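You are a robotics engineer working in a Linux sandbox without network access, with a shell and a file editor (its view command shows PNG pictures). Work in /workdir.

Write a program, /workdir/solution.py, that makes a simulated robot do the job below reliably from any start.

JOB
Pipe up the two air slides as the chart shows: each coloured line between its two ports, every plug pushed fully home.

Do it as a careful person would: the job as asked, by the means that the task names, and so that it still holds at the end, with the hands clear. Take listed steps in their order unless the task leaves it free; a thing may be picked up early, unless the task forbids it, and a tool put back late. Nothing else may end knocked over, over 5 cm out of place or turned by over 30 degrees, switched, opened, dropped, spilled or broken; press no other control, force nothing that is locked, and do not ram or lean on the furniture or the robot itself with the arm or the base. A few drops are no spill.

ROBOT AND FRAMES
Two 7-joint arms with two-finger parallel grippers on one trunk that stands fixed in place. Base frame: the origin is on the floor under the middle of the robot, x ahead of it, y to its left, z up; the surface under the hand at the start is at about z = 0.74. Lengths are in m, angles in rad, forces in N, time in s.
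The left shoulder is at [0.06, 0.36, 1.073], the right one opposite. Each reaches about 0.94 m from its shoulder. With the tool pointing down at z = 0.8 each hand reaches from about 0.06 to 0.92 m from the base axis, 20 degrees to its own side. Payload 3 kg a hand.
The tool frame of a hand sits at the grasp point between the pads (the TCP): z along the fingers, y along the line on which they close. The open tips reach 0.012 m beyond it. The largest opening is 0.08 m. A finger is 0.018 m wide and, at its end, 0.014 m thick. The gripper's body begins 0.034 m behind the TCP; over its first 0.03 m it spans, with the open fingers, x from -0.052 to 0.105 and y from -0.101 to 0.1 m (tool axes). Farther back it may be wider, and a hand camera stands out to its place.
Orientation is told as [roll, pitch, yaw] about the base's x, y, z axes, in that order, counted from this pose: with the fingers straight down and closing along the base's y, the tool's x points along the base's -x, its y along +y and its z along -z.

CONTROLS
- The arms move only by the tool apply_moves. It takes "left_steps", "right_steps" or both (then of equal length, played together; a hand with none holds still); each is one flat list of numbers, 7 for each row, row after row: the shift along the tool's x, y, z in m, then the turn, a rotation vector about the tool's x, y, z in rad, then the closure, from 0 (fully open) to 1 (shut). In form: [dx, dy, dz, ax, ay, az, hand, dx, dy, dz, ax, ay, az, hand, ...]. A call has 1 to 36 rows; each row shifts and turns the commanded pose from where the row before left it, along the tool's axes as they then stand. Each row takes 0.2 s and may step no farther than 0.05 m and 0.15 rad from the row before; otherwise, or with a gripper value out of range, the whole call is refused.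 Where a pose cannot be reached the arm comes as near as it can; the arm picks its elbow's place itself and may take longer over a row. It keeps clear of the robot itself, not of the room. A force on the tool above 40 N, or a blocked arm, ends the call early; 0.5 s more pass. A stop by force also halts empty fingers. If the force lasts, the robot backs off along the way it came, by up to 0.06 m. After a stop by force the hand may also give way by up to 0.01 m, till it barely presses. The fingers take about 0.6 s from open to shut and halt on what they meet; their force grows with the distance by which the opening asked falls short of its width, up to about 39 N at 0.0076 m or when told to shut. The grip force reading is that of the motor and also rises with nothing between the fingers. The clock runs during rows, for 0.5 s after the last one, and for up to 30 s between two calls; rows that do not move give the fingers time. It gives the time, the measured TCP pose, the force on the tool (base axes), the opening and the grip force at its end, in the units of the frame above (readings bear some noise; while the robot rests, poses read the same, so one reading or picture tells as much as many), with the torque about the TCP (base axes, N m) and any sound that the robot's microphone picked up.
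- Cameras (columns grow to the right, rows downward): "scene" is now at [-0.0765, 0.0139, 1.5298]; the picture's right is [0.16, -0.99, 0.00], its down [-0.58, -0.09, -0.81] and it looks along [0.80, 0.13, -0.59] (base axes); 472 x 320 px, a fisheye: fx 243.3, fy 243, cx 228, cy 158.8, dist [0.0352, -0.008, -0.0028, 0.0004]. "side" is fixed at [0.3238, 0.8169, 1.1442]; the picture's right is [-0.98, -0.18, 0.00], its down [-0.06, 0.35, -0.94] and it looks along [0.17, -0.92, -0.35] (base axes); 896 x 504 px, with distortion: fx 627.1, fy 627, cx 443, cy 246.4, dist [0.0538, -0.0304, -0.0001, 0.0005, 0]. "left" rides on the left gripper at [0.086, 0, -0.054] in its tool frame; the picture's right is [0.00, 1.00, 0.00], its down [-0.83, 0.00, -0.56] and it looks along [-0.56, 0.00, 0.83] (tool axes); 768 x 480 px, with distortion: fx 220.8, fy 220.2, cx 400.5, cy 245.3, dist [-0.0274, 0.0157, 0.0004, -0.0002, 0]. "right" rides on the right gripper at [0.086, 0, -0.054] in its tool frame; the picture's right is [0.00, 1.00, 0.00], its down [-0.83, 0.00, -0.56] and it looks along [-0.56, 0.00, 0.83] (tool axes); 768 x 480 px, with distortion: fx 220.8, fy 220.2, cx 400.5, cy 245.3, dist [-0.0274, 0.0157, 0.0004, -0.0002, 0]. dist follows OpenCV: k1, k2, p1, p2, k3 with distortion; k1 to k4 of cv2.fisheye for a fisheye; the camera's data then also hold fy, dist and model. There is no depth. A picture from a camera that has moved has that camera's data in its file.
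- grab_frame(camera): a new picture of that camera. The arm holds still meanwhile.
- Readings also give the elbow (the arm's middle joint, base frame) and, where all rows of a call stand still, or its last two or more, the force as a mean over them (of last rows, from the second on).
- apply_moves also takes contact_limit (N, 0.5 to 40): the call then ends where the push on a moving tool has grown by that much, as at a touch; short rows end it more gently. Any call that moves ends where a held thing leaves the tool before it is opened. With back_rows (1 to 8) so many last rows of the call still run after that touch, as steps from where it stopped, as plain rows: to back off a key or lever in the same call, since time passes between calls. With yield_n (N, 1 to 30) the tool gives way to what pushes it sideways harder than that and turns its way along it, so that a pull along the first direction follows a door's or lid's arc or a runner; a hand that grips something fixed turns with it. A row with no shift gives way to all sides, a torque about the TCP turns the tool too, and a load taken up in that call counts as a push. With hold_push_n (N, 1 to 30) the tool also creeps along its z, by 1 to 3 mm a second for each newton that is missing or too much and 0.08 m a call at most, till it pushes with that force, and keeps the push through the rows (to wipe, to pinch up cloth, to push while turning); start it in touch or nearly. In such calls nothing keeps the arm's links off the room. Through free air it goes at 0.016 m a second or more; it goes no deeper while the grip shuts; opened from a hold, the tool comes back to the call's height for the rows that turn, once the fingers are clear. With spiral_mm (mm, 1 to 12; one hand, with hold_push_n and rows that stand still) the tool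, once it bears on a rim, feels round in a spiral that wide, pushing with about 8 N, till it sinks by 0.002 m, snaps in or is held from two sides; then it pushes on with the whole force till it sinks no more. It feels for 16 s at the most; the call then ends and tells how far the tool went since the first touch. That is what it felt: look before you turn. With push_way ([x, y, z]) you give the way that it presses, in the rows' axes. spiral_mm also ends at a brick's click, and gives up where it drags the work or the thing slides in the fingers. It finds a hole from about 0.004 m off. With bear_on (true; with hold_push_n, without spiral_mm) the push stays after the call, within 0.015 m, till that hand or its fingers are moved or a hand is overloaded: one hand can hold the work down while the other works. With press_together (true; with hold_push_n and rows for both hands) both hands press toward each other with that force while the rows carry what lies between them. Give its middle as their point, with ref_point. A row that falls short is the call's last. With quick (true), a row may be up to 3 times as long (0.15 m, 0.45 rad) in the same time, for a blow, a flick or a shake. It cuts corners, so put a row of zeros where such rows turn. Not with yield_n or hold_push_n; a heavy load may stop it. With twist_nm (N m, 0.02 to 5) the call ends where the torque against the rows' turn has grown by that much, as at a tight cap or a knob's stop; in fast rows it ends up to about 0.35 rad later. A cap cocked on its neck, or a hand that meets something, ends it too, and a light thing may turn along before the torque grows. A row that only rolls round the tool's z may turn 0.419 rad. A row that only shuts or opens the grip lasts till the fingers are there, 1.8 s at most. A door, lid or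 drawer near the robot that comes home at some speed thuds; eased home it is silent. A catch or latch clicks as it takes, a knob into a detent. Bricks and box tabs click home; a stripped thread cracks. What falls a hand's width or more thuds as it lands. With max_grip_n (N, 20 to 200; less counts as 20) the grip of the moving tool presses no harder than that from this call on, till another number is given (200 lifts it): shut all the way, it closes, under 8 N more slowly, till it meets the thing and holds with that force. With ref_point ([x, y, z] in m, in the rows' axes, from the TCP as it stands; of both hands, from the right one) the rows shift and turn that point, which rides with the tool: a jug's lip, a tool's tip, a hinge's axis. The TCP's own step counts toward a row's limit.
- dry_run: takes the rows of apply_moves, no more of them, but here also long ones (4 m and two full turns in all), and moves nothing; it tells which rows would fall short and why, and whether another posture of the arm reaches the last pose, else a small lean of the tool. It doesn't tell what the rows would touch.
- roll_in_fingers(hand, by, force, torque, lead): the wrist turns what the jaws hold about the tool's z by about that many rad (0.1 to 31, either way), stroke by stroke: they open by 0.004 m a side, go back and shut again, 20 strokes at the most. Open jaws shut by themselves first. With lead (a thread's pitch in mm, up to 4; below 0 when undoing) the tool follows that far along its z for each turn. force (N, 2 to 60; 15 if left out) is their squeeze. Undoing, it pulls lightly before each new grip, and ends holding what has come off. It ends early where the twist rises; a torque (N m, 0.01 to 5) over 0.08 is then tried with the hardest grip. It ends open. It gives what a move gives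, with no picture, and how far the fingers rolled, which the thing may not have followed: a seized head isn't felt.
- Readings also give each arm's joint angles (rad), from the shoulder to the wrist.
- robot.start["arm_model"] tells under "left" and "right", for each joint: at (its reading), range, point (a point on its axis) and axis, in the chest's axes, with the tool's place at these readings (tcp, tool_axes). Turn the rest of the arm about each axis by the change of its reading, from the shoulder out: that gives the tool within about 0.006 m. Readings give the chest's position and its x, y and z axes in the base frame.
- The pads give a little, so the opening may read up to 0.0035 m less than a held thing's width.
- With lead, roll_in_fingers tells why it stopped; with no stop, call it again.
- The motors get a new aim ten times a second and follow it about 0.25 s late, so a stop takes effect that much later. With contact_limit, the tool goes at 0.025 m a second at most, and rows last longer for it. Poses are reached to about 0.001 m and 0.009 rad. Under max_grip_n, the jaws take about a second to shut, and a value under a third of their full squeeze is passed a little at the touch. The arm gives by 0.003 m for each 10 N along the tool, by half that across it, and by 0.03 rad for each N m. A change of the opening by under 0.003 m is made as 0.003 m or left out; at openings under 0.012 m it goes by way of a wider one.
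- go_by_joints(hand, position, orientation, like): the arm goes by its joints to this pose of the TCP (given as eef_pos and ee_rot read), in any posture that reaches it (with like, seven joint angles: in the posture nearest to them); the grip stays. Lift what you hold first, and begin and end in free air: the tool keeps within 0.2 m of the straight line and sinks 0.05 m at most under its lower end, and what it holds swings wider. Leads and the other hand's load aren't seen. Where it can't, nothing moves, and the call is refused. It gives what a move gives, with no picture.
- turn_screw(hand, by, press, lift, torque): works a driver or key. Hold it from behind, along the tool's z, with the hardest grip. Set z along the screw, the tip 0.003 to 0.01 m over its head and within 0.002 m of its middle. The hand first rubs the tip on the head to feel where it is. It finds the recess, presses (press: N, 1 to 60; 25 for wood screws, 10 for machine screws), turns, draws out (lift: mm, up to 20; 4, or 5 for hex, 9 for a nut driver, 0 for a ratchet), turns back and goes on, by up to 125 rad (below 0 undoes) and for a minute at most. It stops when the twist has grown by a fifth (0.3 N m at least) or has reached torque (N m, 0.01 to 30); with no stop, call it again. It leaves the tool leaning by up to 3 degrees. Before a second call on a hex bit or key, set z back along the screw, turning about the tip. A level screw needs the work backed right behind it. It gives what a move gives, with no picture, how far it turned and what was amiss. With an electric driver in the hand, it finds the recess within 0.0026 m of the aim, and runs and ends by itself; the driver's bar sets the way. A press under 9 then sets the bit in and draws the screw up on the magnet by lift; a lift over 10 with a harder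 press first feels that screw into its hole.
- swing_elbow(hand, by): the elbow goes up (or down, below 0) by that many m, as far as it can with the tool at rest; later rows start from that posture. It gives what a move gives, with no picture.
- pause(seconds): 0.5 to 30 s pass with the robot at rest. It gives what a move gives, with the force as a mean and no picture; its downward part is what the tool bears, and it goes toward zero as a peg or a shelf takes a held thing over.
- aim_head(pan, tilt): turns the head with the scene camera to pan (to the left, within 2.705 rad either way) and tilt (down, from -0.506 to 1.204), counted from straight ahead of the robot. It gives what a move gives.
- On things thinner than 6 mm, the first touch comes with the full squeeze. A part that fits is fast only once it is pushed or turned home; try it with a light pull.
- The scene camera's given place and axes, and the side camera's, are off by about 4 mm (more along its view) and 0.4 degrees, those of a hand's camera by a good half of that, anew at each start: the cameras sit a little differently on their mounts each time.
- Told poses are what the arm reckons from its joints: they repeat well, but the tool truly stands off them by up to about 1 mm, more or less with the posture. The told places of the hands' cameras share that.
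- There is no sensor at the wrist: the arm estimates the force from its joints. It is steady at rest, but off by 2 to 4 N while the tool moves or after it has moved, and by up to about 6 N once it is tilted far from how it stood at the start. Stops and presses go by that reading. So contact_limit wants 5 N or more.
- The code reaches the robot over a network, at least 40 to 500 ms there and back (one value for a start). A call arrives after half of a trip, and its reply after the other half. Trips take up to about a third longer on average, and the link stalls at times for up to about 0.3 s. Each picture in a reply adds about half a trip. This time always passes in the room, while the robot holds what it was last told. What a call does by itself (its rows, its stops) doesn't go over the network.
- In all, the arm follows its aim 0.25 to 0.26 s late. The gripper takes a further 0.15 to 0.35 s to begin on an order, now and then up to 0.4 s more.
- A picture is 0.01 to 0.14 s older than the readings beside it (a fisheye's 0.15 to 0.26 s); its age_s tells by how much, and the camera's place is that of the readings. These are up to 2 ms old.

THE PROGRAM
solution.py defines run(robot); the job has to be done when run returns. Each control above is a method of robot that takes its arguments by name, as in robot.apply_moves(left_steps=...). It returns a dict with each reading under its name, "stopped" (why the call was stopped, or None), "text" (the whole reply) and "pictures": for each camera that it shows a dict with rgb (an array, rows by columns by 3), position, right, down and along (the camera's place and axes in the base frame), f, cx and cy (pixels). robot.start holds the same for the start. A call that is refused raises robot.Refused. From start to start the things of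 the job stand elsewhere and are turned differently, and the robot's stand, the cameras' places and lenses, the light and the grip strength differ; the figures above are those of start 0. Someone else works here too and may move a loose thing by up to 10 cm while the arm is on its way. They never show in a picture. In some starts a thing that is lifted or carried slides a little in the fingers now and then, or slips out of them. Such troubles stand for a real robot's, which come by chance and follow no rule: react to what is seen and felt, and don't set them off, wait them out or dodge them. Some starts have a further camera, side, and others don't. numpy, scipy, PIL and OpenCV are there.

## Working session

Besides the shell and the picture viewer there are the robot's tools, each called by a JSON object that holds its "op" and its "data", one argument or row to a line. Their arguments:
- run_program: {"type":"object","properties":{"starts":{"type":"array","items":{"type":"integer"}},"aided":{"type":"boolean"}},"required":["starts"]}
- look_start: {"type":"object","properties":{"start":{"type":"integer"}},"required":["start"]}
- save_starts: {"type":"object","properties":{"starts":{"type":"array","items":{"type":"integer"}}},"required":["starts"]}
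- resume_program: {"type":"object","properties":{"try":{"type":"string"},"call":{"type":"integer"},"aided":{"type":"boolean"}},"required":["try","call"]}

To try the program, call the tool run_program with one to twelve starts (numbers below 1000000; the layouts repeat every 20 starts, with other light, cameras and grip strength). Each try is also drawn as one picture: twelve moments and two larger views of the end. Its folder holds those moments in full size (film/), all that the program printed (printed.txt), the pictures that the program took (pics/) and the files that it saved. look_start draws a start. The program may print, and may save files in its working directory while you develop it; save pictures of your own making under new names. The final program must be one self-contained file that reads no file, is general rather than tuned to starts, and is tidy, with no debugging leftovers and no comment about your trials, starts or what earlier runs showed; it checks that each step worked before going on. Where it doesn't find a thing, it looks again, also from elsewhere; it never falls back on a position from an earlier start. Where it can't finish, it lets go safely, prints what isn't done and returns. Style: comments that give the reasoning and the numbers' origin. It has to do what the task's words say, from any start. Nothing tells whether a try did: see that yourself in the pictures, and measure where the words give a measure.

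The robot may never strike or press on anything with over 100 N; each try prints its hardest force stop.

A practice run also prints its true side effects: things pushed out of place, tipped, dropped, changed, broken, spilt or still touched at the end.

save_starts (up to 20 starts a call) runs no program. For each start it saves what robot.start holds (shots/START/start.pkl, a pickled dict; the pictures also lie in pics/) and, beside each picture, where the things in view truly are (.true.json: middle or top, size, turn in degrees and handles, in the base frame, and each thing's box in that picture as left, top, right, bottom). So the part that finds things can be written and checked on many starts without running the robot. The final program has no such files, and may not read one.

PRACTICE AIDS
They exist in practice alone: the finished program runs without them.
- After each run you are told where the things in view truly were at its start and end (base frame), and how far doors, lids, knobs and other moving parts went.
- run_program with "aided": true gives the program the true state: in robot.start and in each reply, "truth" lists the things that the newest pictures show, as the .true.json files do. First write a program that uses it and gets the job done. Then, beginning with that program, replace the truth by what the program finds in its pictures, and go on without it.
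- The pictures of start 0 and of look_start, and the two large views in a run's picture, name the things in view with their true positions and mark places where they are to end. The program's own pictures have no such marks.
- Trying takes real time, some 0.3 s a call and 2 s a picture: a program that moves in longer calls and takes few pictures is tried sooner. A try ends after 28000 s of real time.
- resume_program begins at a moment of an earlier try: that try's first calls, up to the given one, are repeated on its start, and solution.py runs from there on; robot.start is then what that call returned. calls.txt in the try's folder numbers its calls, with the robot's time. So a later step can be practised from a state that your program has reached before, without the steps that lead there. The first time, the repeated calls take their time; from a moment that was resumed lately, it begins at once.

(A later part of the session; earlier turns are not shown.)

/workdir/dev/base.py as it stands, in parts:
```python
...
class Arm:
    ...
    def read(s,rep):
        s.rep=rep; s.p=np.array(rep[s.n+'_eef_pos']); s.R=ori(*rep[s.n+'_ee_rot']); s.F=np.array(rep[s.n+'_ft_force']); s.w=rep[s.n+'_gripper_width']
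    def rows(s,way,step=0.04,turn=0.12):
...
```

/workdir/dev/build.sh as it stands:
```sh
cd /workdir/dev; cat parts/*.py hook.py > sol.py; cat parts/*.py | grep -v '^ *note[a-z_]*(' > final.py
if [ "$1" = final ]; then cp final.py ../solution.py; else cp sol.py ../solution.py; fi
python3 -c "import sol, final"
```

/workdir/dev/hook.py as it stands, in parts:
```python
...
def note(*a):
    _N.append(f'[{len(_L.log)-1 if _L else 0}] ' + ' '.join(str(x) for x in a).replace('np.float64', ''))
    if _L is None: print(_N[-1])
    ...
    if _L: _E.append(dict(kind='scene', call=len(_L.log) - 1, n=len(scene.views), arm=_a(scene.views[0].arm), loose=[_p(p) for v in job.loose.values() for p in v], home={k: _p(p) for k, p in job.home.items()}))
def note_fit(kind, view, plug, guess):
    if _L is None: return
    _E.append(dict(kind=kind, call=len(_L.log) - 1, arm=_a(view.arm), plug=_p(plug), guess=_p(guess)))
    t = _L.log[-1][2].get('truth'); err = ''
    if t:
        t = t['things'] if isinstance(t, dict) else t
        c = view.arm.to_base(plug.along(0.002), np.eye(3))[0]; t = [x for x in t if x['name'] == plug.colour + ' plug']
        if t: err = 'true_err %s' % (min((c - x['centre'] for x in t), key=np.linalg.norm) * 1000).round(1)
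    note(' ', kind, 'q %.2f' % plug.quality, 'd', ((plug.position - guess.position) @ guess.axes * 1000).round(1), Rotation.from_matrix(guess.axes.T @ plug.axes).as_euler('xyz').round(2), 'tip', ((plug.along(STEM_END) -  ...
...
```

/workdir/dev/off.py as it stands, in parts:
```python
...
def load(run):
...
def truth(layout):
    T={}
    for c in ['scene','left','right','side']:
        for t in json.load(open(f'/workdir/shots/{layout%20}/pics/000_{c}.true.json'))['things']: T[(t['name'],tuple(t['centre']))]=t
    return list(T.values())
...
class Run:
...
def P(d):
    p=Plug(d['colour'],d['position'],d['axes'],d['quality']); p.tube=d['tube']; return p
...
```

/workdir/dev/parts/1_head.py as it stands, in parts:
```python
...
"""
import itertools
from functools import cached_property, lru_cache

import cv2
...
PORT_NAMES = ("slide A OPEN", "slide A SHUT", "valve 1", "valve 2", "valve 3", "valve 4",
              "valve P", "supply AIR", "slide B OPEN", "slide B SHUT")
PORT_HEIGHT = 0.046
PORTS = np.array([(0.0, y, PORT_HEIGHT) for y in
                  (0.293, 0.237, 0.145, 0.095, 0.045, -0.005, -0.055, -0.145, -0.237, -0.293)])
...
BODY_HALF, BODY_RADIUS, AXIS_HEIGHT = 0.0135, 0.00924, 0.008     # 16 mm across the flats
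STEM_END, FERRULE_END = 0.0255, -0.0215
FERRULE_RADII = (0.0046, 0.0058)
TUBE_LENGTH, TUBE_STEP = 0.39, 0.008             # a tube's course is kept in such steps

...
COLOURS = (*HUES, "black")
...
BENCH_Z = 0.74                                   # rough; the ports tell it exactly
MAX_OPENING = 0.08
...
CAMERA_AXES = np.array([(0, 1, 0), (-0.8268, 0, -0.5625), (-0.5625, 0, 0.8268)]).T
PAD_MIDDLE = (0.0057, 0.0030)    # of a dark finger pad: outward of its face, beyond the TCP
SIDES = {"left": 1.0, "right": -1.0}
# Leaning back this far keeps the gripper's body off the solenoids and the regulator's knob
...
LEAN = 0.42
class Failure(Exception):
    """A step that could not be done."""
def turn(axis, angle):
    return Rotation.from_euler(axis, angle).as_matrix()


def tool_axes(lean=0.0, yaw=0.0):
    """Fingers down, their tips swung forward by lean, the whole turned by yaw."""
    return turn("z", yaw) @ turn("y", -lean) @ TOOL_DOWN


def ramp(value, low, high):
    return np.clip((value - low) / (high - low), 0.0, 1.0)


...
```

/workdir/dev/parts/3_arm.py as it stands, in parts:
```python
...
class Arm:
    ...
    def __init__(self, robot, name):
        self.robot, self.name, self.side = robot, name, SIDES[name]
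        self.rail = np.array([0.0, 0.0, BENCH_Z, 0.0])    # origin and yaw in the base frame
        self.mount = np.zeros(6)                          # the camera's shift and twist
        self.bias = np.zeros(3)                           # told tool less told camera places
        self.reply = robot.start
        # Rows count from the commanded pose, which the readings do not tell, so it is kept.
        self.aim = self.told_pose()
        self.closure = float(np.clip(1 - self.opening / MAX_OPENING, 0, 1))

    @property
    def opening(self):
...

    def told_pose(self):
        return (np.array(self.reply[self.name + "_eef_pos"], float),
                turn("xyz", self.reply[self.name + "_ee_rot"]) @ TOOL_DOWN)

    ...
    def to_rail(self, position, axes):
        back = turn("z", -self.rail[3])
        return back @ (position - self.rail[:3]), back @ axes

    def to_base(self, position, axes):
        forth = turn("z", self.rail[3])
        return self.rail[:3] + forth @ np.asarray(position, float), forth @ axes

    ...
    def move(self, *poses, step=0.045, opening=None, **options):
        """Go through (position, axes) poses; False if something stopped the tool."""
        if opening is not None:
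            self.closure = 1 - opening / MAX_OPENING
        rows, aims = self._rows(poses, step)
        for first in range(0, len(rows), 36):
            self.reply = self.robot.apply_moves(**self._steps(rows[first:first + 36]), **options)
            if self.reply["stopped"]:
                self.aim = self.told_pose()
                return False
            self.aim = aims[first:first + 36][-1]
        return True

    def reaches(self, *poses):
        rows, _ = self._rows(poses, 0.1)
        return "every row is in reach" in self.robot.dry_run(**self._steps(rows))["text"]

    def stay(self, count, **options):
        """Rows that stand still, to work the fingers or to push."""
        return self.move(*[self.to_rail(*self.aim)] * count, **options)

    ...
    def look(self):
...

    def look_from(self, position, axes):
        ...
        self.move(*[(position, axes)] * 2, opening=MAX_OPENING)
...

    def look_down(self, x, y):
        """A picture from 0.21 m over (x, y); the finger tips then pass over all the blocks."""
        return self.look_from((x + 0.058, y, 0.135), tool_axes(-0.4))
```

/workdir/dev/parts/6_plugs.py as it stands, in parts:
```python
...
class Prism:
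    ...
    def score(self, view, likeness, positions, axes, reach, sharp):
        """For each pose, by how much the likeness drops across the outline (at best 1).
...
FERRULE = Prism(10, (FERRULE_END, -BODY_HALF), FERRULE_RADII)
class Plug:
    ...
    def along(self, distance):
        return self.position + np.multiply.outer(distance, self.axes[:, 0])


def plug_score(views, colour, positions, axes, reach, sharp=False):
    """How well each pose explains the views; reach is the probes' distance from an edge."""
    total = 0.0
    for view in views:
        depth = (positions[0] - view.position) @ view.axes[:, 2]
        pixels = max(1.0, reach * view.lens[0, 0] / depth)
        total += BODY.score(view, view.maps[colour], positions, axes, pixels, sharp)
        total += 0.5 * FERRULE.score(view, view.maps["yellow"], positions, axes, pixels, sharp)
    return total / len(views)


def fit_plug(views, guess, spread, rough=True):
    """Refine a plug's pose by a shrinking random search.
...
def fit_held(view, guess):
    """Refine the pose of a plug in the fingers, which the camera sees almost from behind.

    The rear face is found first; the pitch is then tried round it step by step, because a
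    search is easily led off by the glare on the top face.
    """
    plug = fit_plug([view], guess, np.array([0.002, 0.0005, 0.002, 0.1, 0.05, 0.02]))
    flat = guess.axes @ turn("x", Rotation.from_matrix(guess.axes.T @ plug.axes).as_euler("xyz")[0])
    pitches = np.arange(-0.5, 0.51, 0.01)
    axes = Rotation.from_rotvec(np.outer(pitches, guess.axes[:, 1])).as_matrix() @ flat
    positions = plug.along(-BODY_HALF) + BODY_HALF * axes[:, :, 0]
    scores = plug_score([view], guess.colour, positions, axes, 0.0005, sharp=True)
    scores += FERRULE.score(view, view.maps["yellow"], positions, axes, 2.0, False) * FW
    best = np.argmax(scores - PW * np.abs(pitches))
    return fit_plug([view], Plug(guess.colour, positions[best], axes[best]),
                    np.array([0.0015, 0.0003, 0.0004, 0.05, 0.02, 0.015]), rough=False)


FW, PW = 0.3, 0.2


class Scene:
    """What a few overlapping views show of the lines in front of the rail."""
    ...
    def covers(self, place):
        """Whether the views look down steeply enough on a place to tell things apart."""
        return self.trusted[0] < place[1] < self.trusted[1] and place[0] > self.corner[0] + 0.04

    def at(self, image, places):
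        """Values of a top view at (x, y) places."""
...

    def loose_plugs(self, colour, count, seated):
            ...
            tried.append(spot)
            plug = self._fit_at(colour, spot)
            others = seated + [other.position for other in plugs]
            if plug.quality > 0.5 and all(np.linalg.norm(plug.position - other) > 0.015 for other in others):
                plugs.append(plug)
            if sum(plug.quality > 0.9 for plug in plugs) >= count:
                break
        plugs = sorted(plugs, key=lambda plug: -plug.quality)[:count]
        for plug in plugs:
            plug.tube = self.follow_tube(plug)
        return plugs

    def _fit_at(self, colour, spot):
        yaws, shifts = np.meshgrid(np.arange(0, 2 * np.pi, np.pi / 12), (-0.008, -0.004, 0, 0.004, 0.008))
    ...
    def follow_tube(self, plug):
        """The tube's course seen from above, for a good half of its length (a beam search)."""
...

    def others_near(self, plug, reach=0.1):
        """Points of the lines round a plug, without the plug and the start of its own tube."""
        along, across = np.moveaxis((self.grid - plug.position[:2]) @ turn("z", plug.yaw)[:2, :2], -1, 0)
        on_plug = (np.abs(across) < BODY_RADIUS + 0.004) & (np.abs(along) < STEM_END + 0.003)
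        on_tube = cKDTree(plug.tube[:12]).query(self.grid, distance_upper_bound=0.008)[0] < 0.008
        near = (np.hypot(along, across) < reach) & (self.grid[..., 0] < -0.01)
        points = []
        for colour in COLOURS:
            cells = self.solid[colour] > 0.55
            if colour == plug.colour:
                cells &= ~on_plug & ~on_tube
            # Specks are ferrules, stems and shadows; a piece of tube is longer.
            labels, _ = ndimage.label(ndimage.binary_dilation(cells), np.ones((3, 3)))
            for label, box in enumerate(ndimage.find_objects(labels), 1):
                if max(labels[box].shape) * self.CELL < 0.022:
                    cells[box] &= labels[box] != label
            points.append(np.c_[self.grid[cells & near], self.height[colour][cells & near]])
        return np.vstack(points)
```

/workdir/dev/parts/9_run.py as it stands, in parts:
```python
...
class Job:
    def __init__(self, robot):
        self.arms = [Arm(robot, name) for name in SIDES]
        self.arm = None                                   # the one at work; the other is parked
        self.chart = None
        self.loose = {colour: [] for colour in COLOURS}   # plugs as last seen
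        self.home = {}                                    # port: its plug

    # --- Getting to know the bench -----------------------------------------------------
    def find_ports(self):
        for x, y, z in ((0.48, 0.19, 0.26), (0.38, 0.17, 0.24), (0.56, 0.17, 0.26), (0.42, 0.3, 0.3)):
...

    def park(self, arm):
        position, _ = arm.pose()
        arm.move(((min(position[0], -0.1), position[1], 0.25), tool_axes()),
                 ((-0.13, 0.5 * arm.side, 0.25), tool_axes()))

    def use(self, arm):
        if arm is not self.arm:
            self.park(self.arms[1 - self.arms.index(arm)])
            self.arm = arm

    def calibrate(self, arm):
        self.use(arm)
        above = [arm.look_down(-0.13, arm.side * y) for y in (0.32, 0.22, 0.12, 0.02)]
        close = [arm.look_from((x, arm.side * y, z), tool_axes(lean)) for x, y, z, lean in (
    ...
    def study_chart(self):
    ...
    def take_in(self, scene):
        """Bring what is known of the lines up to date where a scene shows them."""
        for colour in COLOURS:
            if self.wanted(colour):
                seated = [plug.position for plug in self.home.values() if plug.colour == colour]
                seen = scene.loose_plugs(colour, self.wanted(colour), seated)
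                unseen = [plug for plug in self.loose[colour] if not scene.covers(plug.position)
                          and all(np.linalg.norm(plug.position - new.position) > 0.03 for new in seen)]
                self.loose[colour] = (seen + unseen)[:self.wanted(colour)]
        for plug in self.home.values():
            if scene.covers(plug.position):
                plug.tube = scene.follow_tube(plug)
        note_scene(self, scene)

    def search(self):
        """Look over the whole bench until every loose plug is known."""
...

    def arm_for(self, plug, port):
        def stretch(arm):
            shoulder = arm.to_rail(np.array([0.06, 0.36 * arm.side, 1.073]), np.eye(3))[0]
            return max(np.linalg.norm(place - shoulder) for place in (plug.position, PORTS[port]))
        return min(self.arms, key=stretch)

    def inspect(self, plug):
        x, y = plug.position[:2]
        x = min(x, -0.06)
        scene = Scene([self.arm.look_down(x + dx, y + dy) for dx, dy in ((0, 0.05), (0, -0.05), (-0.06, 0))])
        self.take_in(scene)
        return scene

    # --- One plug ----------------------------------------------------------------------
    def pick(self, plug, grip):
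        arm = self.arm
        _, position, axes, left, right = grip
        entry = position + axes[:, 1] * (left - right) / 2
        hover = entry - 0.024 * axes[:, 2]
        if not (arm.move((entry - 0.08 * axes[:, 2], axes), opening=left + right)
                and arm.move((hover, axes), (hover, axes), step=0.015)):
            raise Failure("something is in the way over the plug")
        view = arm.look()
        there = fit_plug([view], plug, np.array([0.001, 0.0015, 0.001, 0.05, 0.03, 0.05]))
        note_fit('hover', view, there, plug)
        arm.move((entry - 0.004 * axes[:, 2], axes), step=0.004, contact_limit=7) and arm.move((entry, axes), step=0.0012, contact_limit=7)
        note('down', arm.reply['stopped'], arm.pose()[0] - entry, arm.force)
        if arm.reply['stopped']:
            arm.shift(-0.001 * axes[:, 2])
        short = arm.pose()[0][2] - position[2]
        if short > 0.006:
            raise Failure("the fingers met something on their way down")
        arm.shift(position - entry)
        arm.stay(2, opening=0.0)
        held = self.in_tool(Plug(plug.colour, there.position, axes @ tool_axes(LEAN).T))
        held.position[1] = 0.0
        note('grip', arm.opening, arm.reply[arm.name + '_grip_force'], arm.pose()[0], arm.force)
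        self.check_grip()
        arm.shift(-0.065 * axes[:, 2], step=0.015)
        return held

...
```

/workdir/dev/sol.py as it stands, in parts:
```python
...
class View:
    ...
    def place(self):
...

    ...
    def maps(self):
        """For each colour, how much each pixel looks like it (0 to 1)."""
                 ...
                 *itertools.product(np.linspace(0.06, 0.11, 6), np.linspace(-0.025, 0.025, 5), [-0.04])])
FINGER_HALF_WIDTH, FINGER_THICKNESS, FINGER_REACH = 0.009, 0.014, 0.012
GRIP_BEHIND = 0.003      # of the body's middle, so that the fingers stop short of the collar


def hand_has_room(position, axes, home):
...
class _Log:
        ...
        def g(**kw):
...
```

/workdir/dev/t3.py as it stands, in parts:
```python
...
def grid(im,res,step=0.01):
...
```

```bash
cd /workdir/dev; python3 - <<'EOF'
p='parts/1_head.py'; s=open(p).read()
s=s.replace("PAD_MIDDLE = (0.0057, 0.0030) ","PAD_MIDDLE = (0.0047, 0.0021) ")
s=s.replace("import itertools\n","import itertools\nfrom collections import Counter, namedtuple\n")
s=s.replace("TUBE_LENGTH, TUBE_STEP","HOME = PORTS - (BODY_HALF - 0.0013, 0, 0)        # a plug that is home presses its collar in\nTUBE_LENGTH, TUBE_STEP")
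s=s.replace('SIDES = {"left"','''FINGER_HALF_WIDTH, FINGER_THICKNESS, FINGER_REACH = 0.009, 0.014, 0.012
SHOULDER = np.array([0.06, 0.36, 1.073])         # the left one
WRIST_BACK, WRIST_REACH = 0.207, 0.77            # from the TCP; from the shoulder, elbow still bent
SIDES = {"left"''')
open(p,'w').write(s)

p='parts/3_arm.py'; s=open(p).read()
s=s.replace('''            if self.reply["stopped"]:
''','''            self.heard_pop |= self.heard("pop")
            if self.reply["stopped"] or "out of reach" in self.reply["text"]:
''')
s=s.replace('''        self.closure = float(np.clip(1 - self.opening / MAX_OPENING, 0, 1))
''','''        self.closure = float(np.clip(1 - self.opening / MAX_OPENING, 0, 1))
        self.heard_pop = False                            # a plug was pulled out of its port
''')
s=s.replace('''    def told_pose(self):''','''    def heard(self, sound):
        return any("heard" in line and sound in line for line in self.reply["text"].splitlines())

    def told_pose(self):''')
s=s.replace('''    def reaches(self, *poses):
''','''    def stretch(self, position, axes):
        """How far the wrist is from the shoulder in a pose."""
        position, axes = self.to_base(position, axes)
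        return np.linalg.norm(position - WRIST_BACK * axes[:, 2] - SHOULDER * (1, self.side, 1))

    def reaches(self, *poses):
''')
s=s.replace('''        return self.look_from((x + 0.058, y, 0.135), tool_axes(-0.4))
''','''        position, axes = np.array([x + 0.058, y, 0.135]), tool_axes(-0.4)
        while self.stretch(position, axes) > WRIST_REACH and position[0] > x - 0.15:
            position[0] -= 0.01
        return self.look_from(position, axes)

    @property
    def twisted(self):
        """Whether the elbow, which drifts from move to move, has swung far to one side."""
        return abs(self.reply[self.name + "_joint angles"][2]) > 0.8

    def park(self):
        """Up and out to its own side, clear of the other arm, and with the elbow upright."""
        position, _ = self.pose()
        self.move(((min(position[0], -0.1), position[1], 0.22), tool_axes()),
                  self.to_rail(np.array([0.56, self.rail[1] + 0.5 * self.side, BENCH_Z + 0.22]), tool_axes()))
        if self.twisted:
            position, _ = self.told_pose()
            swing = -np.arctan2(*(position - SHOULDER * (1, self.side, 1))[1::-1])
            note('untwist', self.name, self.reply[self.name + "_joint angles"])
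            with contextlib.suppress(self.robot.Refused):
                self.reply = self.robot.go_by_joints(
                    hand=self.name, position=position.tolist(), orientation=[0.0, 0.0, 0.0],
                    like=[float(swing), 0.2, 0.0, 2.2, 0.0, 0.8, float(swing)])
                self.aim = self.told_pose()
            note('untwisted', self.reply[self.name + "_joint angles"])
''')
open(p,'w').write(s)
p='parts/1_head.py'; s=open(p).read()
s=s.replace("import itertools\n","import contextlib\nimport itertools\n"); open(p,'w').write(s)

p='parts/6_plugs.py'; s=open(p).read()
s=s.replace('''    scores += FERRULE.score(view, view.maps["yellow"], positions, axes, 2.0, False) * FW
''','').replace("PW * np","0.2 * np").replace("FW, PW = 0.3, 0.2\n\n\n","")
s=s.replace('''        return self.trusted[0] < place[1] < self.trusted[1] and place[0] > self.corner[0] + 0.04''','''        return self.trusted[0] < place[1] < self.trusted[1] and place[0] > self.corner[0] + 0.03''')
a=s.index("    def others_near")
s=s[:a]+'''    def others(self, plug):
        """Points on all the lines, without one plug and its half of the tube."""
        along, across = np.moveaxis(plug.beside(self.grid), -1, 0)
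        own = (np.abs(across) < BODY_RADIUS + 0.005) & (np.abs(along) < STEM_END + 0.003)
        own |= cKDTree(plug.tube).query(self.grid, distance_upper_bound=0.01)[0] < 0.009
        points = []
        for colour in COLOURS:
            cells = (self.solid[colour] > 0.55) & (self.grid[..., 0] < -0.01)
            if colour == plug.colour:
                cells &= ~own
            # Specks are ferrules, stems and shadows; a piece of tube is longer.
            labels, _ = ndimage.label(ndimage.binary_dilation(cells), np.ones((3, 3)))
            for label, box in enumerate(ndimage.find_objects(labels), 1):
                if max(labels[box].shape) * self.CELL < 0.022:
                    cells[box] &= labels[box] != label
            points.append(np.c_[self.grid[cells], self.height[colour][cells]])
        return np.vstack(points)
'''
s=s.replace('''        return self.position + np.multiply.outer(distance, self.axes[:, 0])
''','''        return self.position + np.multiply.outer(distance, self.axes[:, 0])

    def beside(self, places):
        """(x, y) places as distances ahead of the plug's middle and to its left."""
        return (places - self.position[:2]) @ turn("z", self.yaw)[:2, :2]
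''')
open(p,'w').write(s)
EOF
cat > parts/7_plan.py <<'EOF'


# ======================================================================================
# How to take a plug
# ======================================================================================
# The fingers come down at aside to the left of position and stand off it by the two gaps.
Grip = namedtuple("Grip", "risk position axes gaps aside")
GRIP_BEHIND = 0.002      # of the body's middle, so that the fingers stop short of the collar
# The underside of the gripper's body and of the hand camera, in the tool frame.
HAND = np.array([*itertools.product(np.linspace(-0.052, 0.052, 14), np.linspace(-0.101, 0.101, 21), [-0.034]),
                 *itertools.product(np.linspace(0.06, 0.1, 5), np.linspace(-0.025, 0.025, 5), [-0.044])])
FINGER = np.array([(x, out * (FINGER_THICKNESS + 0.25 * max(-z, 0)), z)
                   for x in (-FINGER_HALF_WIDTH, FINGER_HALF_WIDTH) for out in (0, 1)
                   for z in np.linspace(-0.034, FINGER_REACH, 7)])


def hand_has_room(position, axes, gaps, home):
    """Whether the gripper clears the blocks and the plugs that are home."""
    points = np.vstack([HAND, FINGER + (0, gaps[0], 0), (FINGER + (0, gaps[1], 0)) * (1, -1, 1)])
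    x, y, z = (position + points @ axes.T).T
    # The collars, the blocks' faces and the solenoids rise in three steps; 2 mm are spared.
    top = np.select([x > 0.015, x > 0.0075, x > -0.002], [0.13, 0.083, 0.058], -1.0)
    for port in home:
        over = (x > HOME[port, 0] + FERRULE_END) & (np.abs(y - HOME[port, 1]) < BODY_RADIUS + 0.002)
        radius = np.where(x > HOME[port, 0] - BODY_HALF, AXIS_HEIGHT, FERRULE_RADII[1])
        top = np.where(over, np.maximum(top, PORT_HEIGHT + radius), top)
    return bool((z > top).all())


def over_bench(lean):
    """Height of the TCP when the fingers touch the bench."""
    return FINGER_REACH * np.cos(lean) + FINGER_HALF_WIDTH * abs(np.sin(lean))


def grip_point(plug):
    """Where the TCP takes a plug: as low as it can with 2 mm to spare under the fingers."""
    position = plug.along(-GRIP_BEHIND)
    lying = position[2] < AXIS_HEIGHT + 0.004
    position[2] = over_bench(LEAN) + 0.002 + (0 if lying else position[2] - AXIS_HEIGHT - 0.002)
    return position


def plan_grip(position, axes, half_width, others, aside=0.0):
    """The gaps with which the fingers least land on other lines or take them in."""
    x, y, z = ((others - position) @ axes).T
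    # Slack tubes that hang higher than a plug are met where the fingers come down, and are
    # then only brushed aside.
    y = y - aside * ((others[:, 2] > position[2] + 0.011) & (others[:, 0] < -0.045))
    weight = ramp(np.abs(x), 0.015, 0.009) * ramp(z, 0.018, 0.013) / 20   # a crossing has 20 points
    thickness = FINGER_THICKNESS + 0.25 * np.maximum(-z, 0)
    spare = np.arange(0.002, 0.02, 0.001)
    risk, gaps = 0.0, []
    for out in (y, -y):
        beyond = out - half_width - spare[:, None]
        under = ramp(beyond, -0.003, 0) * ramp(beyond - thickness, 0.003, 0)
        between = (out > 0) * ramp(beyond, 0, -0.003)
        risks = (under + between) @ weight + ramp(spare, 0.004, 0.001) + 5 * np.abs(spare - 0.008)
        risk += risks.min()
        gaps.append(half_width + spare[np.argmin(risks)])
    return Grip(risk, position, axes, gaps, aside)


def body_grips(plug, others):
    """Ways to take a plug by its body; the closing fingers turn it by up to 0.4 rad."""
    for off, aside in itertools.product(np.arange(-0.4, 0.41, 0.1), (0.0, -0.03, 0.03, -0.05, 0.05)):
        half_width = BODY_RADIUS * np.cos(off) + (BODY_HALF + GRIP_BEHIND) * abs(np.sin(off))
        grip = plan_grip(grip_point(plug), tool_axes(LEAN, plug.yaw + off), half_width, others, aside)
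        yield grip._replace(risk=grip.risk + 1.5 * off ** 2 + 6 * abs(aside))


def tube_grips(plug, heights, others):
    """Ways to pinch a plug's tube, best near the plug, with the hand upright."""
    for index in range(2, min(len(plug.tube) - 1, 20)):
        dx, dy = plug.tube[index - 1] - plug.tube[index + 1]
        position = np.array([*plug.tube[index], max(heights[index], over_bench(0) + 0.001)])
        for off in (0.0, -0.4, 0.4):
            yaw = (np.arctan2(dy, dx) + off + np.pi / 2) % np.pi - np.pi / 2
            grip = plan_grip(position, tool_axes(0.0, yaw), 0.003 + 0.01 * abs(off), others)
            yield grip._replace(risk=grip.risk + 0.5 * abs(off) + 4 * index * TUBE_STEP)


# ======================================================================================
# Which plug next
# ======================================================================================
def drape(plug, mate, mate_is_home):
    """How a line comes to lie when one plug is held: both plugs, each with half the tube.

    The tube is springy, so it is taken as a Bezier curve of the right length.  A loose mate
    keeps its place, as far as the tube lets it, and turns with the curve.
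    """
    start, end = plug.along(FERRULE_END)[:2], mate.along(FERRULE_END if mate_is_home else 0.0)[:2]
    length = TUBE_LENGTH - (0.0 if mate_is_home else FERRULE_END)
    if not mate_is_home:
        end = start + (end - start) * min(1, 0.85 * length / (np.linalg.norm(end - start) + 1e-9))
    t = np.linspace(0, 1, 40)[:, None]
    for bow in np.arange(0.04, 0.3, 0.01):
        first = start - bow * plug.axes[:2, 0]
        second = end - bow * mate.axes[:2, 0] if mate_is_home else 0.75 * first + 0.25 * end
        course = (1 - t) ** 3 * start + 3 * t * (1 - t) * ((1 - t) * first + t * second) + t ** 3 * end
        if np.linalg.norm(np.diff(course, axis=0), axis=1).sum() > length:
            break
    plug = Plug(plug.colour, plug.position, plug.axes)
    mate = Plug(mate.colour, mate.position if mate_is_home else np.r_[end, AXIS_HEIGHT],
                turn("z", np.arctan2(*(end - second)[::-1])))
    plug.tube, mate.tube = course[:20], course[:19:-1]
    return plug, mate


def hindrance(plug, other):
    """How much another plug and its half of a tube are in the way of taking a plug."""
    def nearness(places, scale):
        gaps = np.maximum(np.abs(plug.beside(places)) - 0.015, 0)
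        return np.exp(-np.sum(gaps ** 2, axis=1).min() / scale ** 2)

    # A tube that lies on the bench is seen exactly, and the fingers can step round it.
    lying = other.quality > 0 and other.position[2] < PORT_HEIGHT / 2
    body = other.along(np.linspace(STEM_END, FERRULE_END, 6))[:, :2]
    if lying:
        return 0.6 * max(nearness(other.tube, 0.012), nearness(body, 0.02))
    return nearness(other.tube, 0.02) + nearness(body, 0.025)


def awkwardness(plug):
    """What it costs that a plug is turned far from the ports' way, or is too near the blocks."""
    yaw = np.sign(plug.yaw) * max(0, abs(plug.yaw) - 0.3)
    cramped = not hand_has_room(grip_point(plug), tool_axes(LEAN, yaw), (0.015, 0.015), ())
    return 0.3 * min(plug.yaw ** 2, 4) + 0.8 * cramped


def next_port(ends, home, put_off):
    """The port to serve first so that all the loose plugs are least hindered in their turn.

    ends gives each port its plug, loose or home; put_off gives ports a cost for going first.
    """
    mates = {a: b for a, b in itertools.permutations(ends, 2) if ends[a].colour == ends[b].colour}

    def seated(port):
        return Plug(ends[port].colour, HOME[port], np.eye(3))

    @lru_cache(None)
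    def foreseen(port, moved, mate_moved):
        mate = mates[port]
        if moved:
            return drape(seated(port), seated(mate) if mate_moved else ends[mate], mate_moved or mate in home)[0]
        return drape(seated(mate), ends[port], port in home)[1] if mate_moved else ends[port]

    @lru_cache(None)
    def cost(port, turned, other, moved, mate_moved):
        plug = foreseen(port, False, turned)
        if other == port:
            return awkwardness(plug)
        # A finished line that spans most of its length is pulled out by a hand that works there.
        low, high = sorted(PORTS[[other, mates[other]], 1])
        finished = (moved or other in home) and (mate_moved or mates[other] in home)
        taut = finished and high - low > 0.75 * TUBE_LENGTH and low < PORTS[port, 1] < high
        return hindrance(plug, foreseen(other, moved, mate_moved)) + 0.4 * taut

    def total(port, done):
        return rest(done | {port}) + sum(
            cost(port, mates[port] in done, other, other in done, mates[other] in done) for other in ends)

    @lru_cache(None)
    def rest(done):
        return min((total(port, done) for port in waiting - done), default=0.0)

    waiting = frozenset(ends) - frozenset(home)
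    note_plan(total, rest, waiting)
    return min(waiting, key=lambda port: total(port, frozenset()) + put_off[port])


def free_spot(ends, port, home, hold):
    """Where to take the point at which a line is held, and the turn, for its plug to lie free."""
    plug = ends[port]
    mate = next(other for other in ends if other != port and ends[other].colour == plug.colour)
    lead = plug.position[:2] - hold
    length = np.linalg.norm(lead)
    heading = np.arctan2(lead[1], lead[0]) if length > 0.02 else plug.yaw
    options = []
    for x, y in itertools.product(np.arange(-0.28, -0.08, 0.02), hold[1] + np.arange(-0.2, 0.21, 0.02)):
        back = hold - (x, y)
        way, yaw = np.linalg.norm(back), 0.0
        if length > 0.055:      # on so much tube the plug no longer turns with the hand but trails
            trail = np.arctan2(back[1], back[0])
            yaw = trail + 2 * np.arctan(np.tan((heading - trail) / 2) * np.exp(-way / length))
        axes = turn("z", yaw)
        laid = Plug(plug.colour, (x, y, AXIS_HEIGHT) + length * axes[:, 0], axes)
        span = np.linalg.norm((x, y) - ends[mate].position[:2]) + length
        if mate in home:        # let go, it swings halfway to where its tube wants it
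            laid = Plug(plug.colour, laid.position, turn("z", (laid.yaw + drape(ends[mate], laid, False)[1].yaw) / 2))
        cost = (sum(hindrance(laid, ends[other]) for other in ends if other != port) + awkwardness(laid)
                + way + abs(laid.position[1] - PORTS[port, 1]) + 60 * (laid.position[0] + 0.12) ** 2
                + 5 * ramp(span, 0.75 * TUBE_LENGTH, TUBE_LENGTH) + 2 * (length > 0.055 and back @ lead < 0))
        options.append((cost, x, y, (yaw - heading + np.pi) % (2 * np.pi) - np.pi))
    note('spot', hold, round(length, 3), np.array(min(options)))
    return min(options)[1:]
EOF
python3 - <<'EOF'
p='/workdir/dev/parts/9_run.py'; s=open(p).read()
a=s.index("    def park(self, arm):"); b=s.index("    def use(self, arm):")
s=s[:a]+s[b:]
s=s.replace("self.park(self.arms[1 - self.arms.index(arm)])","self.arms[1 - self.arms.index(arm)].park()")
s=s.replace('''            self.arm = arm

''','''            self.arm = arm
        if arm.twisted:
            arm.park()

''')
s=s.replace('''                unseen = [plug for plug in self.loose[colour] if not scene.covers(plug.position)
                          and all(np.linalg.norm(plug.position - new.position) > 0.03 for new in seen)]
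''','''                unseen = list(self.loose[colour])
                for new in seen:
                    old = min(unseen, key=lambda plug: apart(plug, new), default=None)
                    if old and (apart(old, new) < 0.03 or scene.covers(old.position) and len(seen) > 1):
                        unseen.remove(old)
                unseen.sort(key=lambda plug: (scene.covers(plug.position),
                                              -min((apart(plug, new) for new in seen), default=0)))
''')
a=s.index("    def arm_for(self")
s=s[:a]+'''    def arm_for(self, plug, port):
        """The arm that has less far to reach; the other one if that has failed to get there."""
        def stretch(arm):
            to_plug = arm.stretch(grip_point(plug), tool_axes(LEAN, plug.yaw))
            return max(to_plug, arm.stretch(HOME[port], tool_axes(LEAN))) + (to_plug > WRIST_REACH)
        return sorted(self.arms, key=stretch)[self.tried[port, "reach"] % 2]

    def inspect(self, plug):
        x, y = min(plug.position[0], -0.06), plug.position[1]
        scene = Scene([self.arm.look_down(x + dx, y + dy) for dx, dy in ((0, 0.05), (0, -0.05), (-0.06, 0))])
        self.take_in(scene)
        if plug in self.loose[plug.colour]:               # not seen again where it was
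            self.loose[plug.colour].remove(plug)
        return scene

    def check_ports(self):
        """Look at every plug that was pushed home, and strike off those that no longer are."""
        for arm in sorted(self.arms, key=lambda arm: arm is not self.arm):
            arm.heard_pop = False
            ports = [port for port in self.home if PORTS[port, 1] * arm.side > 0]
            if ports:
                self.use(arm)
                views = [arm.look_down(-0.06, arm.side * y) for y in (-0.02, 0.09, 0.2, 0.31)]
            for port in ports:
                near = sorted(views, key=lambda view: abs(view.position[1] - PORTS[port, 1]))[:2]
                plug = fit_plug(near, self.home[port], np.array([0.002, 0.001, 0.001, 0.15, 0.02, 0.02]))
                note_fit('check%d' % port, near[0], plug, self.home[port])
                # A plug that has not snapped in stands out by 4 mm.
                if plug.quality < 0.35 or plug.position[0] < HOME[port, 0] - 0.003:
                    note('FAIL check', port)
                    del self.home[port]

    # --- One plug ----------------------------------------------------------------------
    def choose_grip(self, scene, plug, port):
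        """The least risky grip within reach, and whether it is on the body."""
        others = scene.others(plug)
        others = others[np.linalg.norm(others - plug.position, axis=1) < 0.22]
        heights = scene.at(scene.height[plug.colour], plug.tube)
        # By its tube a plug is only drawn out, to be taken later.  What has failed counts against
        # its kind, and some chance keeps the very same grip from being tried again.
        kinds = (("body", 0.0, body_grips(plug, others)), ("tube", 0.9, tube_grips(plug, heights, others)))
        options = [(grip.risk + extra + self.tried[port, kind] * self.random.uniform(0.3, 0.6), kind, grip)
                   for kind, extra, grips in kinds for grip in grips
                   if all(hand_has_room(grip.position + shift * grip.axes[:, 1], grip.axes, grip.gaps, self.home)
                          for shift in {0.0, grip.aside / 2, grip.aside})]
        options.sort(key=lambda option: option[0])
        out_of_reach = []
        for risk, kind, grip in options:
            if any(np.abs(grip.axes - axes).max() < 0.08 for axes in out_of_reach):
                continue
            if self.arm.reaches((grip.position, grip.axes)):
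                note('PORT', port, self.arm.name, plug.colour, plug.position, round(plug.yaw, 2), 'q', round(plug.quality, 2), kind, round(risk, 2), np.array(grip.gaps), grip.aside, 'yaw', round(np.arctan2(-grip.axes[0, 1], grip.axes[1, 1]), 2), len(out_of_reach))
                return kind, grip._replace(risk=risk)
            out_of_reach.append(grip.axes)
        self.tried[port, "reach"] += 1
        raise Failure("no grip is within reach")

    def take(self, plug, kind, grip):
        """Bring the fingers down and shut them."""
        arm, axes = self.arm, grip.axes
        goal = grip.position + axes[:, 1] * (grip.gaps[0] - grip.gaps[1]) / 2
        hover = goal - 0.021 * axes[:, 2]                 # the finger tips just clear a plug
        entry = hover + grip.aside * axes[:, 1]
        if not (arm.move((entry - 0.075 * axes[:, 2], axes), opening=sum(grip.gaps))
                and arm.move((entry - 0.02 * axes[:, 2], axes), step=0.02)
                and arm.move((entry, axes), (hover, axes), step=0.005, contact_limit=10)):
            raise Failure("something is in the way over the plug")
        if kind == "body":
            view = arm.look()
            there = fit_plug([view], plug, np.array([0.001, 0.0015, 0.001, 0.05, 0.03, 0.05]))
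            note_fit('hover', view, there, plug)
            if there.quality < 0.35 or abs(plug.beside(there.position[:2])[1]) > 0.004:
                raise Failure("the plug has been moved")
        # The bench is hard, so the last millimetres go in short rows.
        if not (arm.move((goal - 0.005 * axes[:, 2], axes), step=0.004, contact_limit=7)
                and arm.move((goal, axes), step=0.001, contact_limit=7)):
            note('touch', arm.pose()[0] - goal)
            arm.shift(-0.0015 * axes[:, 2])
        if arm.pose()[0][2] > goal[2] + 0.006:
            raise Failure("the fingers met something on their way down")
        if abs(grip.gaps[0] - grip.gaps[1]) > 0.002:
            arm.shift(grip.position - goal, contact_limit=10)
        if not arm.stay(2, opening=0.0):                  # the tips caught on the bench
            arm.shift(-0.001 * axes[:, 2])
            arm.stay(4)
        note('grip', arm.opening, arm.reply[arm.name + '_grip_force'], arm.pose()[0] - grip.position, arm.force)
        if arm.opening < 0.001 and kind == "body":
            raise Failure("the fingers shut on nothing")

    def holds_plug(self):
        # The body is 16 mm across the flats and 18.5 across the corners; the pads give by 1 mm.
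        return 0.013 < self.arm.opening < 0.0188

    def in_tool(self, plug):
        position, axes = self.arm.pose()
        return Plug(plug.colour, (plug.position - position) @ axes, axes.T @ plug.axes, plug.quality)

    def in_rail(self, held):
        position, axes = self.arm.pose()
        return Plug(held.colour, position + axes @ held.position, axes @ held.axes)

    def measure(self, held):
        """The plug's pose in the tool frame, as the hand camera shows it now."""
        view, guess = self.arm.look(), self.in_rail(held)
        plug = fit_held(view, guess)
        note_fit('held', view, plug, guess)
        return self.in_tool(plug)

    def insert(self, held, port):
        """Carry the held plug to its port and push it home; False if it will not go in."""
        arm = self.arm

        def short_of_home(gap, lift=0.0):
            # The hand levels a plug that has tipped in the fingers, as far as it has room to.
            lean = np.clip(LEAN - np.arcsin((tool_axes(LEAN) @ held.axes)[2, 0]), LEAN - 0.02, LEAN + 0.2)
            axes = tool_axes(lean)
            return HOME[port] + (STEM_END - gap, 0, lift) - axes @ held.along(STEM_END), axes

        # 24 mm over the ports the plug passes over those that are home.
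        if not arm.move(short_of_home(0.03, 0.024), step=0.02):
            return False
        for attempt in range(3):
            # Two pictures with different backgrounds; unless both show that the plug has slid,
            # the pose that the bench gave it is the more exact.
            seen = []
            for pose in (short_of_home(0.03, 0.018), short_of_home(0.022)):
                if not (arm.move(pose, pose, step=0.02) and self.holds_plug()):
                    return False
                seen.append(self.measure(held))
            slides = [np.linalg.norm((arm.pose()[1] @ (plug.along(STEM_END) - held.along(STEM_END))) * (0.4, 1, 1))
                      for plug in seen]
            if min(slides) > 0.002 or attempt:
                held = seen[np.argmin(slides)]
                note('slid', np.array(slides))
            if not arm.move(short_of_home(0.018), contact_limit=10):
                continue
            # The plugs snap in at about 15 N; 26 N covers the stiffest push fit.
            arm.stay(5, hold_push_n=26, spiral_mm=3, push_way=arm.pose()[1][0].tolist())
            note('push', arm.heard('snap'), arm.pose()[0] - short_of_home(0)[0], arm.force, arm.opening, arm.reply['time'])
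            arm.aim = arm.told_pose()
            if arm.heard("snap"):
                # The arm's give makes a pull of about 5 N out of 2 mm.
                depth = arm.pose()[0][0]
                arm.shift((-0.002, 0, 0))
                if not arm.heard("pop") and arm.pose()[0][0] > depth - 0.0015:
                    arm.shift((0.002, 0, 0))
                    return True
            note('NOSNAP', port, self.measure(held) and '')
            arm.shift((-0.02, 0, 0), step=0.005)
        return False

    def lay_down(self, plug, port, hold_height):
        """Take what is held to where the plug lies free and points at the ports."""
        arm = self.arm
        position, axes = arm.pose()
        x, y, swing = free_spot({**self.ends(), port: plug}, port, self.home, position[:2])
        goal = next((goal for goal in (turn("z", swing * part) @ axes for part in (1.0, 0.5))
                     if arm.reaches(((x, y, hold_height), goal))), axes)
        # A plug goes over the other lines; a tube is kept low, to draw its plug from under them.
        height = 0.085 if arm.opening > 0.01 else hold_height + 0.012
        arm.move(((*position[:2], height), axes), step=0.015)
        arm.move(((x, y, height), goal), step=0.005, contact_limit=9)
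        arm.move(((*arm.pose()[0][:2], hold_height + 0.003), arm.pose()[1]), step=0.004, contact_limit=7)

    def let_go(self):
        arm = self.arm
        arm.stay(2, opening=min(arm.opening + 0.012, MAX_OPENING) if arm.closure == 1 else None)
        position, axes = arm.pose()
        arm.shift(max(0.11 - position[2], 0) * axes[:, 2] / axes[2, 2], step=0.02)

    def serve(self, plug, port, kind, grip):
        """Take a plug, and seat it if the hold is good enough; else lay it down better."""
        arm = self.arm
        self.tried[port, kind] += 1
        self.take(plug, kind, grip)
        if kind == "tube":
            self.lay_down(plug, port, over_bench(0))
            self.tried[port, "body"] = 0
            return
        if self.holds_plug():                             # the fingers have centred it and turned it
            held = self.in_tool(Plug(plug.colour, plug.position, arm.pose()[1] @ tool_axes(LEAN).T))
            held.position[1] = 0.0
        else:
            held = self.in_tool(plug)
        arm.shift(-0.065 * grip.axes[:, 2], step=0.015)
        if self.holds_plug() and self.insert(held, port):
            mate = next(other for other in self.ends().values() if other.colour == plug.colour and other is not plug)
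            self.home[port], draped = drape(Plug(plug.colour, HOME[port], np.eye(3)), mate,
                                            mate in self.home.values())
            mate.tube = draped.tube
            self.loose[plug.colour] = [draped] if mate in self.loose[plug.colour] else []
        elif arm.opening > 0.002:
            note('FAIL relay', arm.opening, arm.reply['stopped'])
            self.lay_down(self.in_rail(held), port, over_bench(LEAN))
        else:
            raise Failure("the plug slipped out of the fingers")

    # --- All of them -------------------------------------------------------------------
    def pipe_up(self):
        put_off = Counter()
        for _ in range(32):
            if any(arm.heard_pop for arm in self.arms) or len(self.home) == len(PORTS):
                self.check_ports()
            self.search()
            ends = self.ends()
            if all(port in self.home for port in ends):
                return
            port = next_port(ends, self.home, {
                port: put_off[port] + 0.15 * sum(self.tried[port, kind] for kind in ("body", "tube", "reach"))
                + 0.03 * (self.arm_for(plug, port) is not self.arm) for port, plug in ends.items()})
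            self.use(self.arm_for(ends[port], port))
            scene = self.inspect(ends[port])
            plug = self.ends().get(port)
            if plug is None or not plug.quality or apart(plug, ends[port]) > 0.05:
                note('moved', port)
                continue
            try:
                kind, grip = self.choose_grip(scene, plug, port)
                if grip.risk > 0.6 and port not in put_off:       # perhaps another had better go first
                    put_off[port] = min(grip.risk, 1.0) / 2
                    continue
                put_off.clear()
                self.serve(plug, port, kind, grip)
            except Failure as failure:
                note('FAIL', port, failure)
                print(f"{PORT_NAMES[port]}: {failure}; trying again.")
            self.let_go()


def run(robot):
    job = Job(robot)
    try:
        job.find_ports()
        for arm in job.arms:
            job.calibrate(arm)
        job.study_chart()
        job.pipe_up()
    except (Failure, robot.Refused) as failure:
        print("Stopped:", failure)
    if job.arm:
        job.let_go()
        job.arm.park()
    missing = [name for port, name in enumerate(PORT_NAMES) if port not in job.home]
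    print("Not piped: " + ", ".join(missing) if missing else "All ten plugs are home.")
'''
s=s.replace('''        self.home = {}                                    # port: its plug
''','''        self.home = {}                                    # port: its plug
        self.tried = Counter()                            # by (port, kind of grip)
        self.random = np.random.default_rng(0)
''')
open(p,'w').write(s)
p='/workdir/dev/parts/6_plugs.py'; s=open(p).read()
s=s.replace('''def plug_score(''','''def apart(plug, other):
    return np.linalg.norm(plug.position - other.position)


def plug_score(''')
s=s.replace('''        for plug in plugs:
            plug.tube = self.follow_tube(plug)
''','''        for plug in plugs:
            if plug.position[2] < AXIS_HEIGHT + 0.004:    # on the bench, which tells it more exactly
                plug.position[2] = AXIS_HEIGHT
            plug.tube = self.follow_tube(plug)
''')
open(p,'w').write(s)
p='/workdir/dev/parts/7_plan.py'; s=open(p).read()
s=s.replace('''    lying = position[2] < AXIS_HEIGHT + 0.004
    position[2] = over_bench(LEAN) + 0.002 + (0 if lying else position[2] - AXIS_HEIGHT - 0.002)
''','''    position[2] = max(over_bench(LEAN) + 0.002, position[2] + 0.006)
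''')
open(p,'w').write(s)
p='/workdir/dev/hook.py'; s=open(p).read()
s=s.replace("def note_fit(","""def note_plan(total, rest, waiting):
    done = frozenset(); out = []
    while waiting - done:
        p = min(waiting - done, key=lambda q: total(q, done)); out.append('%d:%.1f' % (p, total(p, done) - rest(done | {p}))); done |= {p}
    note('plan %.2f' % rest(frozenset()), ' '.join(out))
def note_fit(""")
open(p,'w').write(s)
EOF
sh build.sh
cat > t14.py <<'EOF'
from off import *
import time
for st in range(20):
    T=truth(st); s=pickle.load(open(f'/workdir/shots/{st}/start.pkl','rb'))
    print(st,[ (t['name'],t['centre']) for t in T if 'plug' not in t['name'] and 'line' not in t['name']][:3], len([t for t in T if 'plug' in t['name']]))
EOF
python3 t14.py
```

```text
0 [('piping chart', [0.864, 0.017, 0.873])] 10
1 [('piping chart', [0.85, 0.091, 0.873])] 10
2 [] 10
3 [('piping chart', [0.875, 0.031, 0.873])] 10
4 [] 10
5 [('piping chart', [0.943, -0.046, 0.873])] 10
6 [('piping chart', [0.949, 0.003, 0.873])] 10
7 [] 10
8 [('piping chart', [0.881, -0.078, 0.873])] 10
9 [('piping chart', [0.876, -0.034, 0.873])] 10
10 [] 10
11 [] 10
12 [] 10
13 [] 10
14 [] 10
15 [] 10
16 [] 10
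17 [] 10
18 [('piping chart', [0.897, 0.004, 0.873])] 10
19 [] 10
```

```bash
cd /workdir/dev; cat > t14.py <<'EOF'
from off import *
import time
CH='yellow red red yellow green black blue blue black green'.split()
class FR(Fake):
    Refused=KeyError
    def dry_run(s,**k): return {'text':'every row is in reach'}
def job_at(r,call):
    sc,e=r.scene(call); j=Job(FR(r.log[0][2])); j.chart=CH
    for d in e['loose']: j.loose[d['colour']].append(P(d))
    j.home={k:P(d) for k,d in e['home'].items()}
    for a in j.arms: a.rail=e['arm']['rail']
    j.arm=j.arms[e['arm']['name']=='right']
    return j,sc
if __name__=='__main__':
  for st in (0,4,5,14):
    r=Run(f'007_start{st}'); j,sc=job_at(r,40); t=time.time(); next_port(j.ends(),j.home,Counter()); print(round(time.time()-t,2))
  r=Run('007_start0')
  for call,port in ((302,5),(397,8),(422,5),(229,4)):
    j,sc=job_at(r,call); p=j.ends()[port]; t=time.time(); k,g=j.choose_grip(sc,p,port); j.tried[port,'body']=3; k,g=j.choose_grip(sc,p,port); t1=time.time(); free_spot(j.ends(),port,j.home,g.position[:2]); print(g.position,round(t1-t,2),round(time.time()-t1,2))
EOF
python3 t14.py
```

```text
[0] plan 3.20 1:0.0 2:0.2 9:0.0 6:0.0 7:0.0 5:0.4 8:0.8 4:0.6 3:0.0 0:1.1
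0.07
[0] plan 5.69 1:0.0 2:0.1 7:0.0 6:0.1 4:0.0 8:0.0 5:1.0 9:3.1 3:0.2 0:1.0
0.07
[0] plan 4.17 1:0.0 2:0.1 8:0.0 9:0.0 6:0.1 5:1.8 7:0.3 4:0.6 3:0.2 0:1.1
0.08
[0] plan 6.03 0:0.0 6:0.3 7:1.0 2:0.1 1:0.1 4:0.0 8:0.1 5:1.0 9:2.5 3:1.1
0.07
[0] PORT 5 right black [-0.0907 -0.2413  0.0076] -0.39 q 0.93 body 0.28 [0.0132 0.0172] -0.03 yaw -0.39 0
[0] PORT 5 right black [-0.0907 -0.2413  0.0076] -0.39 q 0.93 tube 0.98 [0.009 0.011] 0.0 yaw -0.39 0
[0] spot [-0.1255 -0.2272] 0.037 [ 0.39   -0.18   -0.2472  0.3873]
[-0.1255 -0.2272  0.013 ] 0.15 0.1
[0] PORT 8 right black [-0.095  -0.24    0.0091] -0.18 q 1.13 body 0.78 [0.0187 0.0187] 0.0 yaw -0.28 0
[0] PORT 8 right black [-0.095  -0.24    0.0091] -0.18 q 1.13 tube 1.35 [0.011 0.011] 0.0 yaw -0.41 0
[0] spot [-0.224 -0.207] 0.133 [ 0.7897 -0.2    -0.087  -0.7943]
[-0.224 -0.207  0.013] 0.18 0.1
[0] PORT 5 right black [-0.0781 -0.0294  0.0089] 0.54 q 1.08 body 0.18 [0.0172 0.0172] 0.03 yaw 0.54 0
[0] PORT 5 right black [-0.0781 -0.0294  0.0089] 0.54 q 1.08 body 1.11 [0.0187 0.0187] 0.03 yaw 0.44 0
[0] spot [-0.0798 -0.0305] 0.002 [ 0.1491 -0.12    0.0095 -0.54  ]
[-0.0798 -0.0305  0.0166] 0.2 0.24
[0] PORT 4 left green [-0.1092  0.019   0.0076] 1.16 q 1.13 body 0.14 [0.0214 0.0214] 0.0 yaw 0.86 0
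[0] PORT 4 left green [-0.1092  0.019   0.0076] 1.16 q 1.13 body 1.25 [0.0214 0.0214] 0.0 yaw 0.86 0
[0] spot [-0.11    0.0172] 0.002 [ 0.3518 -0.12   -0.0228 -1.1607]
[-0.11    0.0172  0.0166] 0.17 0.2
```

```bash
cd /workdir/dev; python3 - <<'EOF'
p='/workdir/dev/parts/7_plan.py'; s=open(p).read()
s=s.replace('''[0.13, 0.083, 0.058], -1.0)
''','''[0.13, 0.083, 0.058], -1.0)
    top[np.abs(y) > PORTS[0, 1] + 0.05] = -1.0
''')
open(p,'w').write(s)
EOF
sh build.sh
```

```text
(no output)
```

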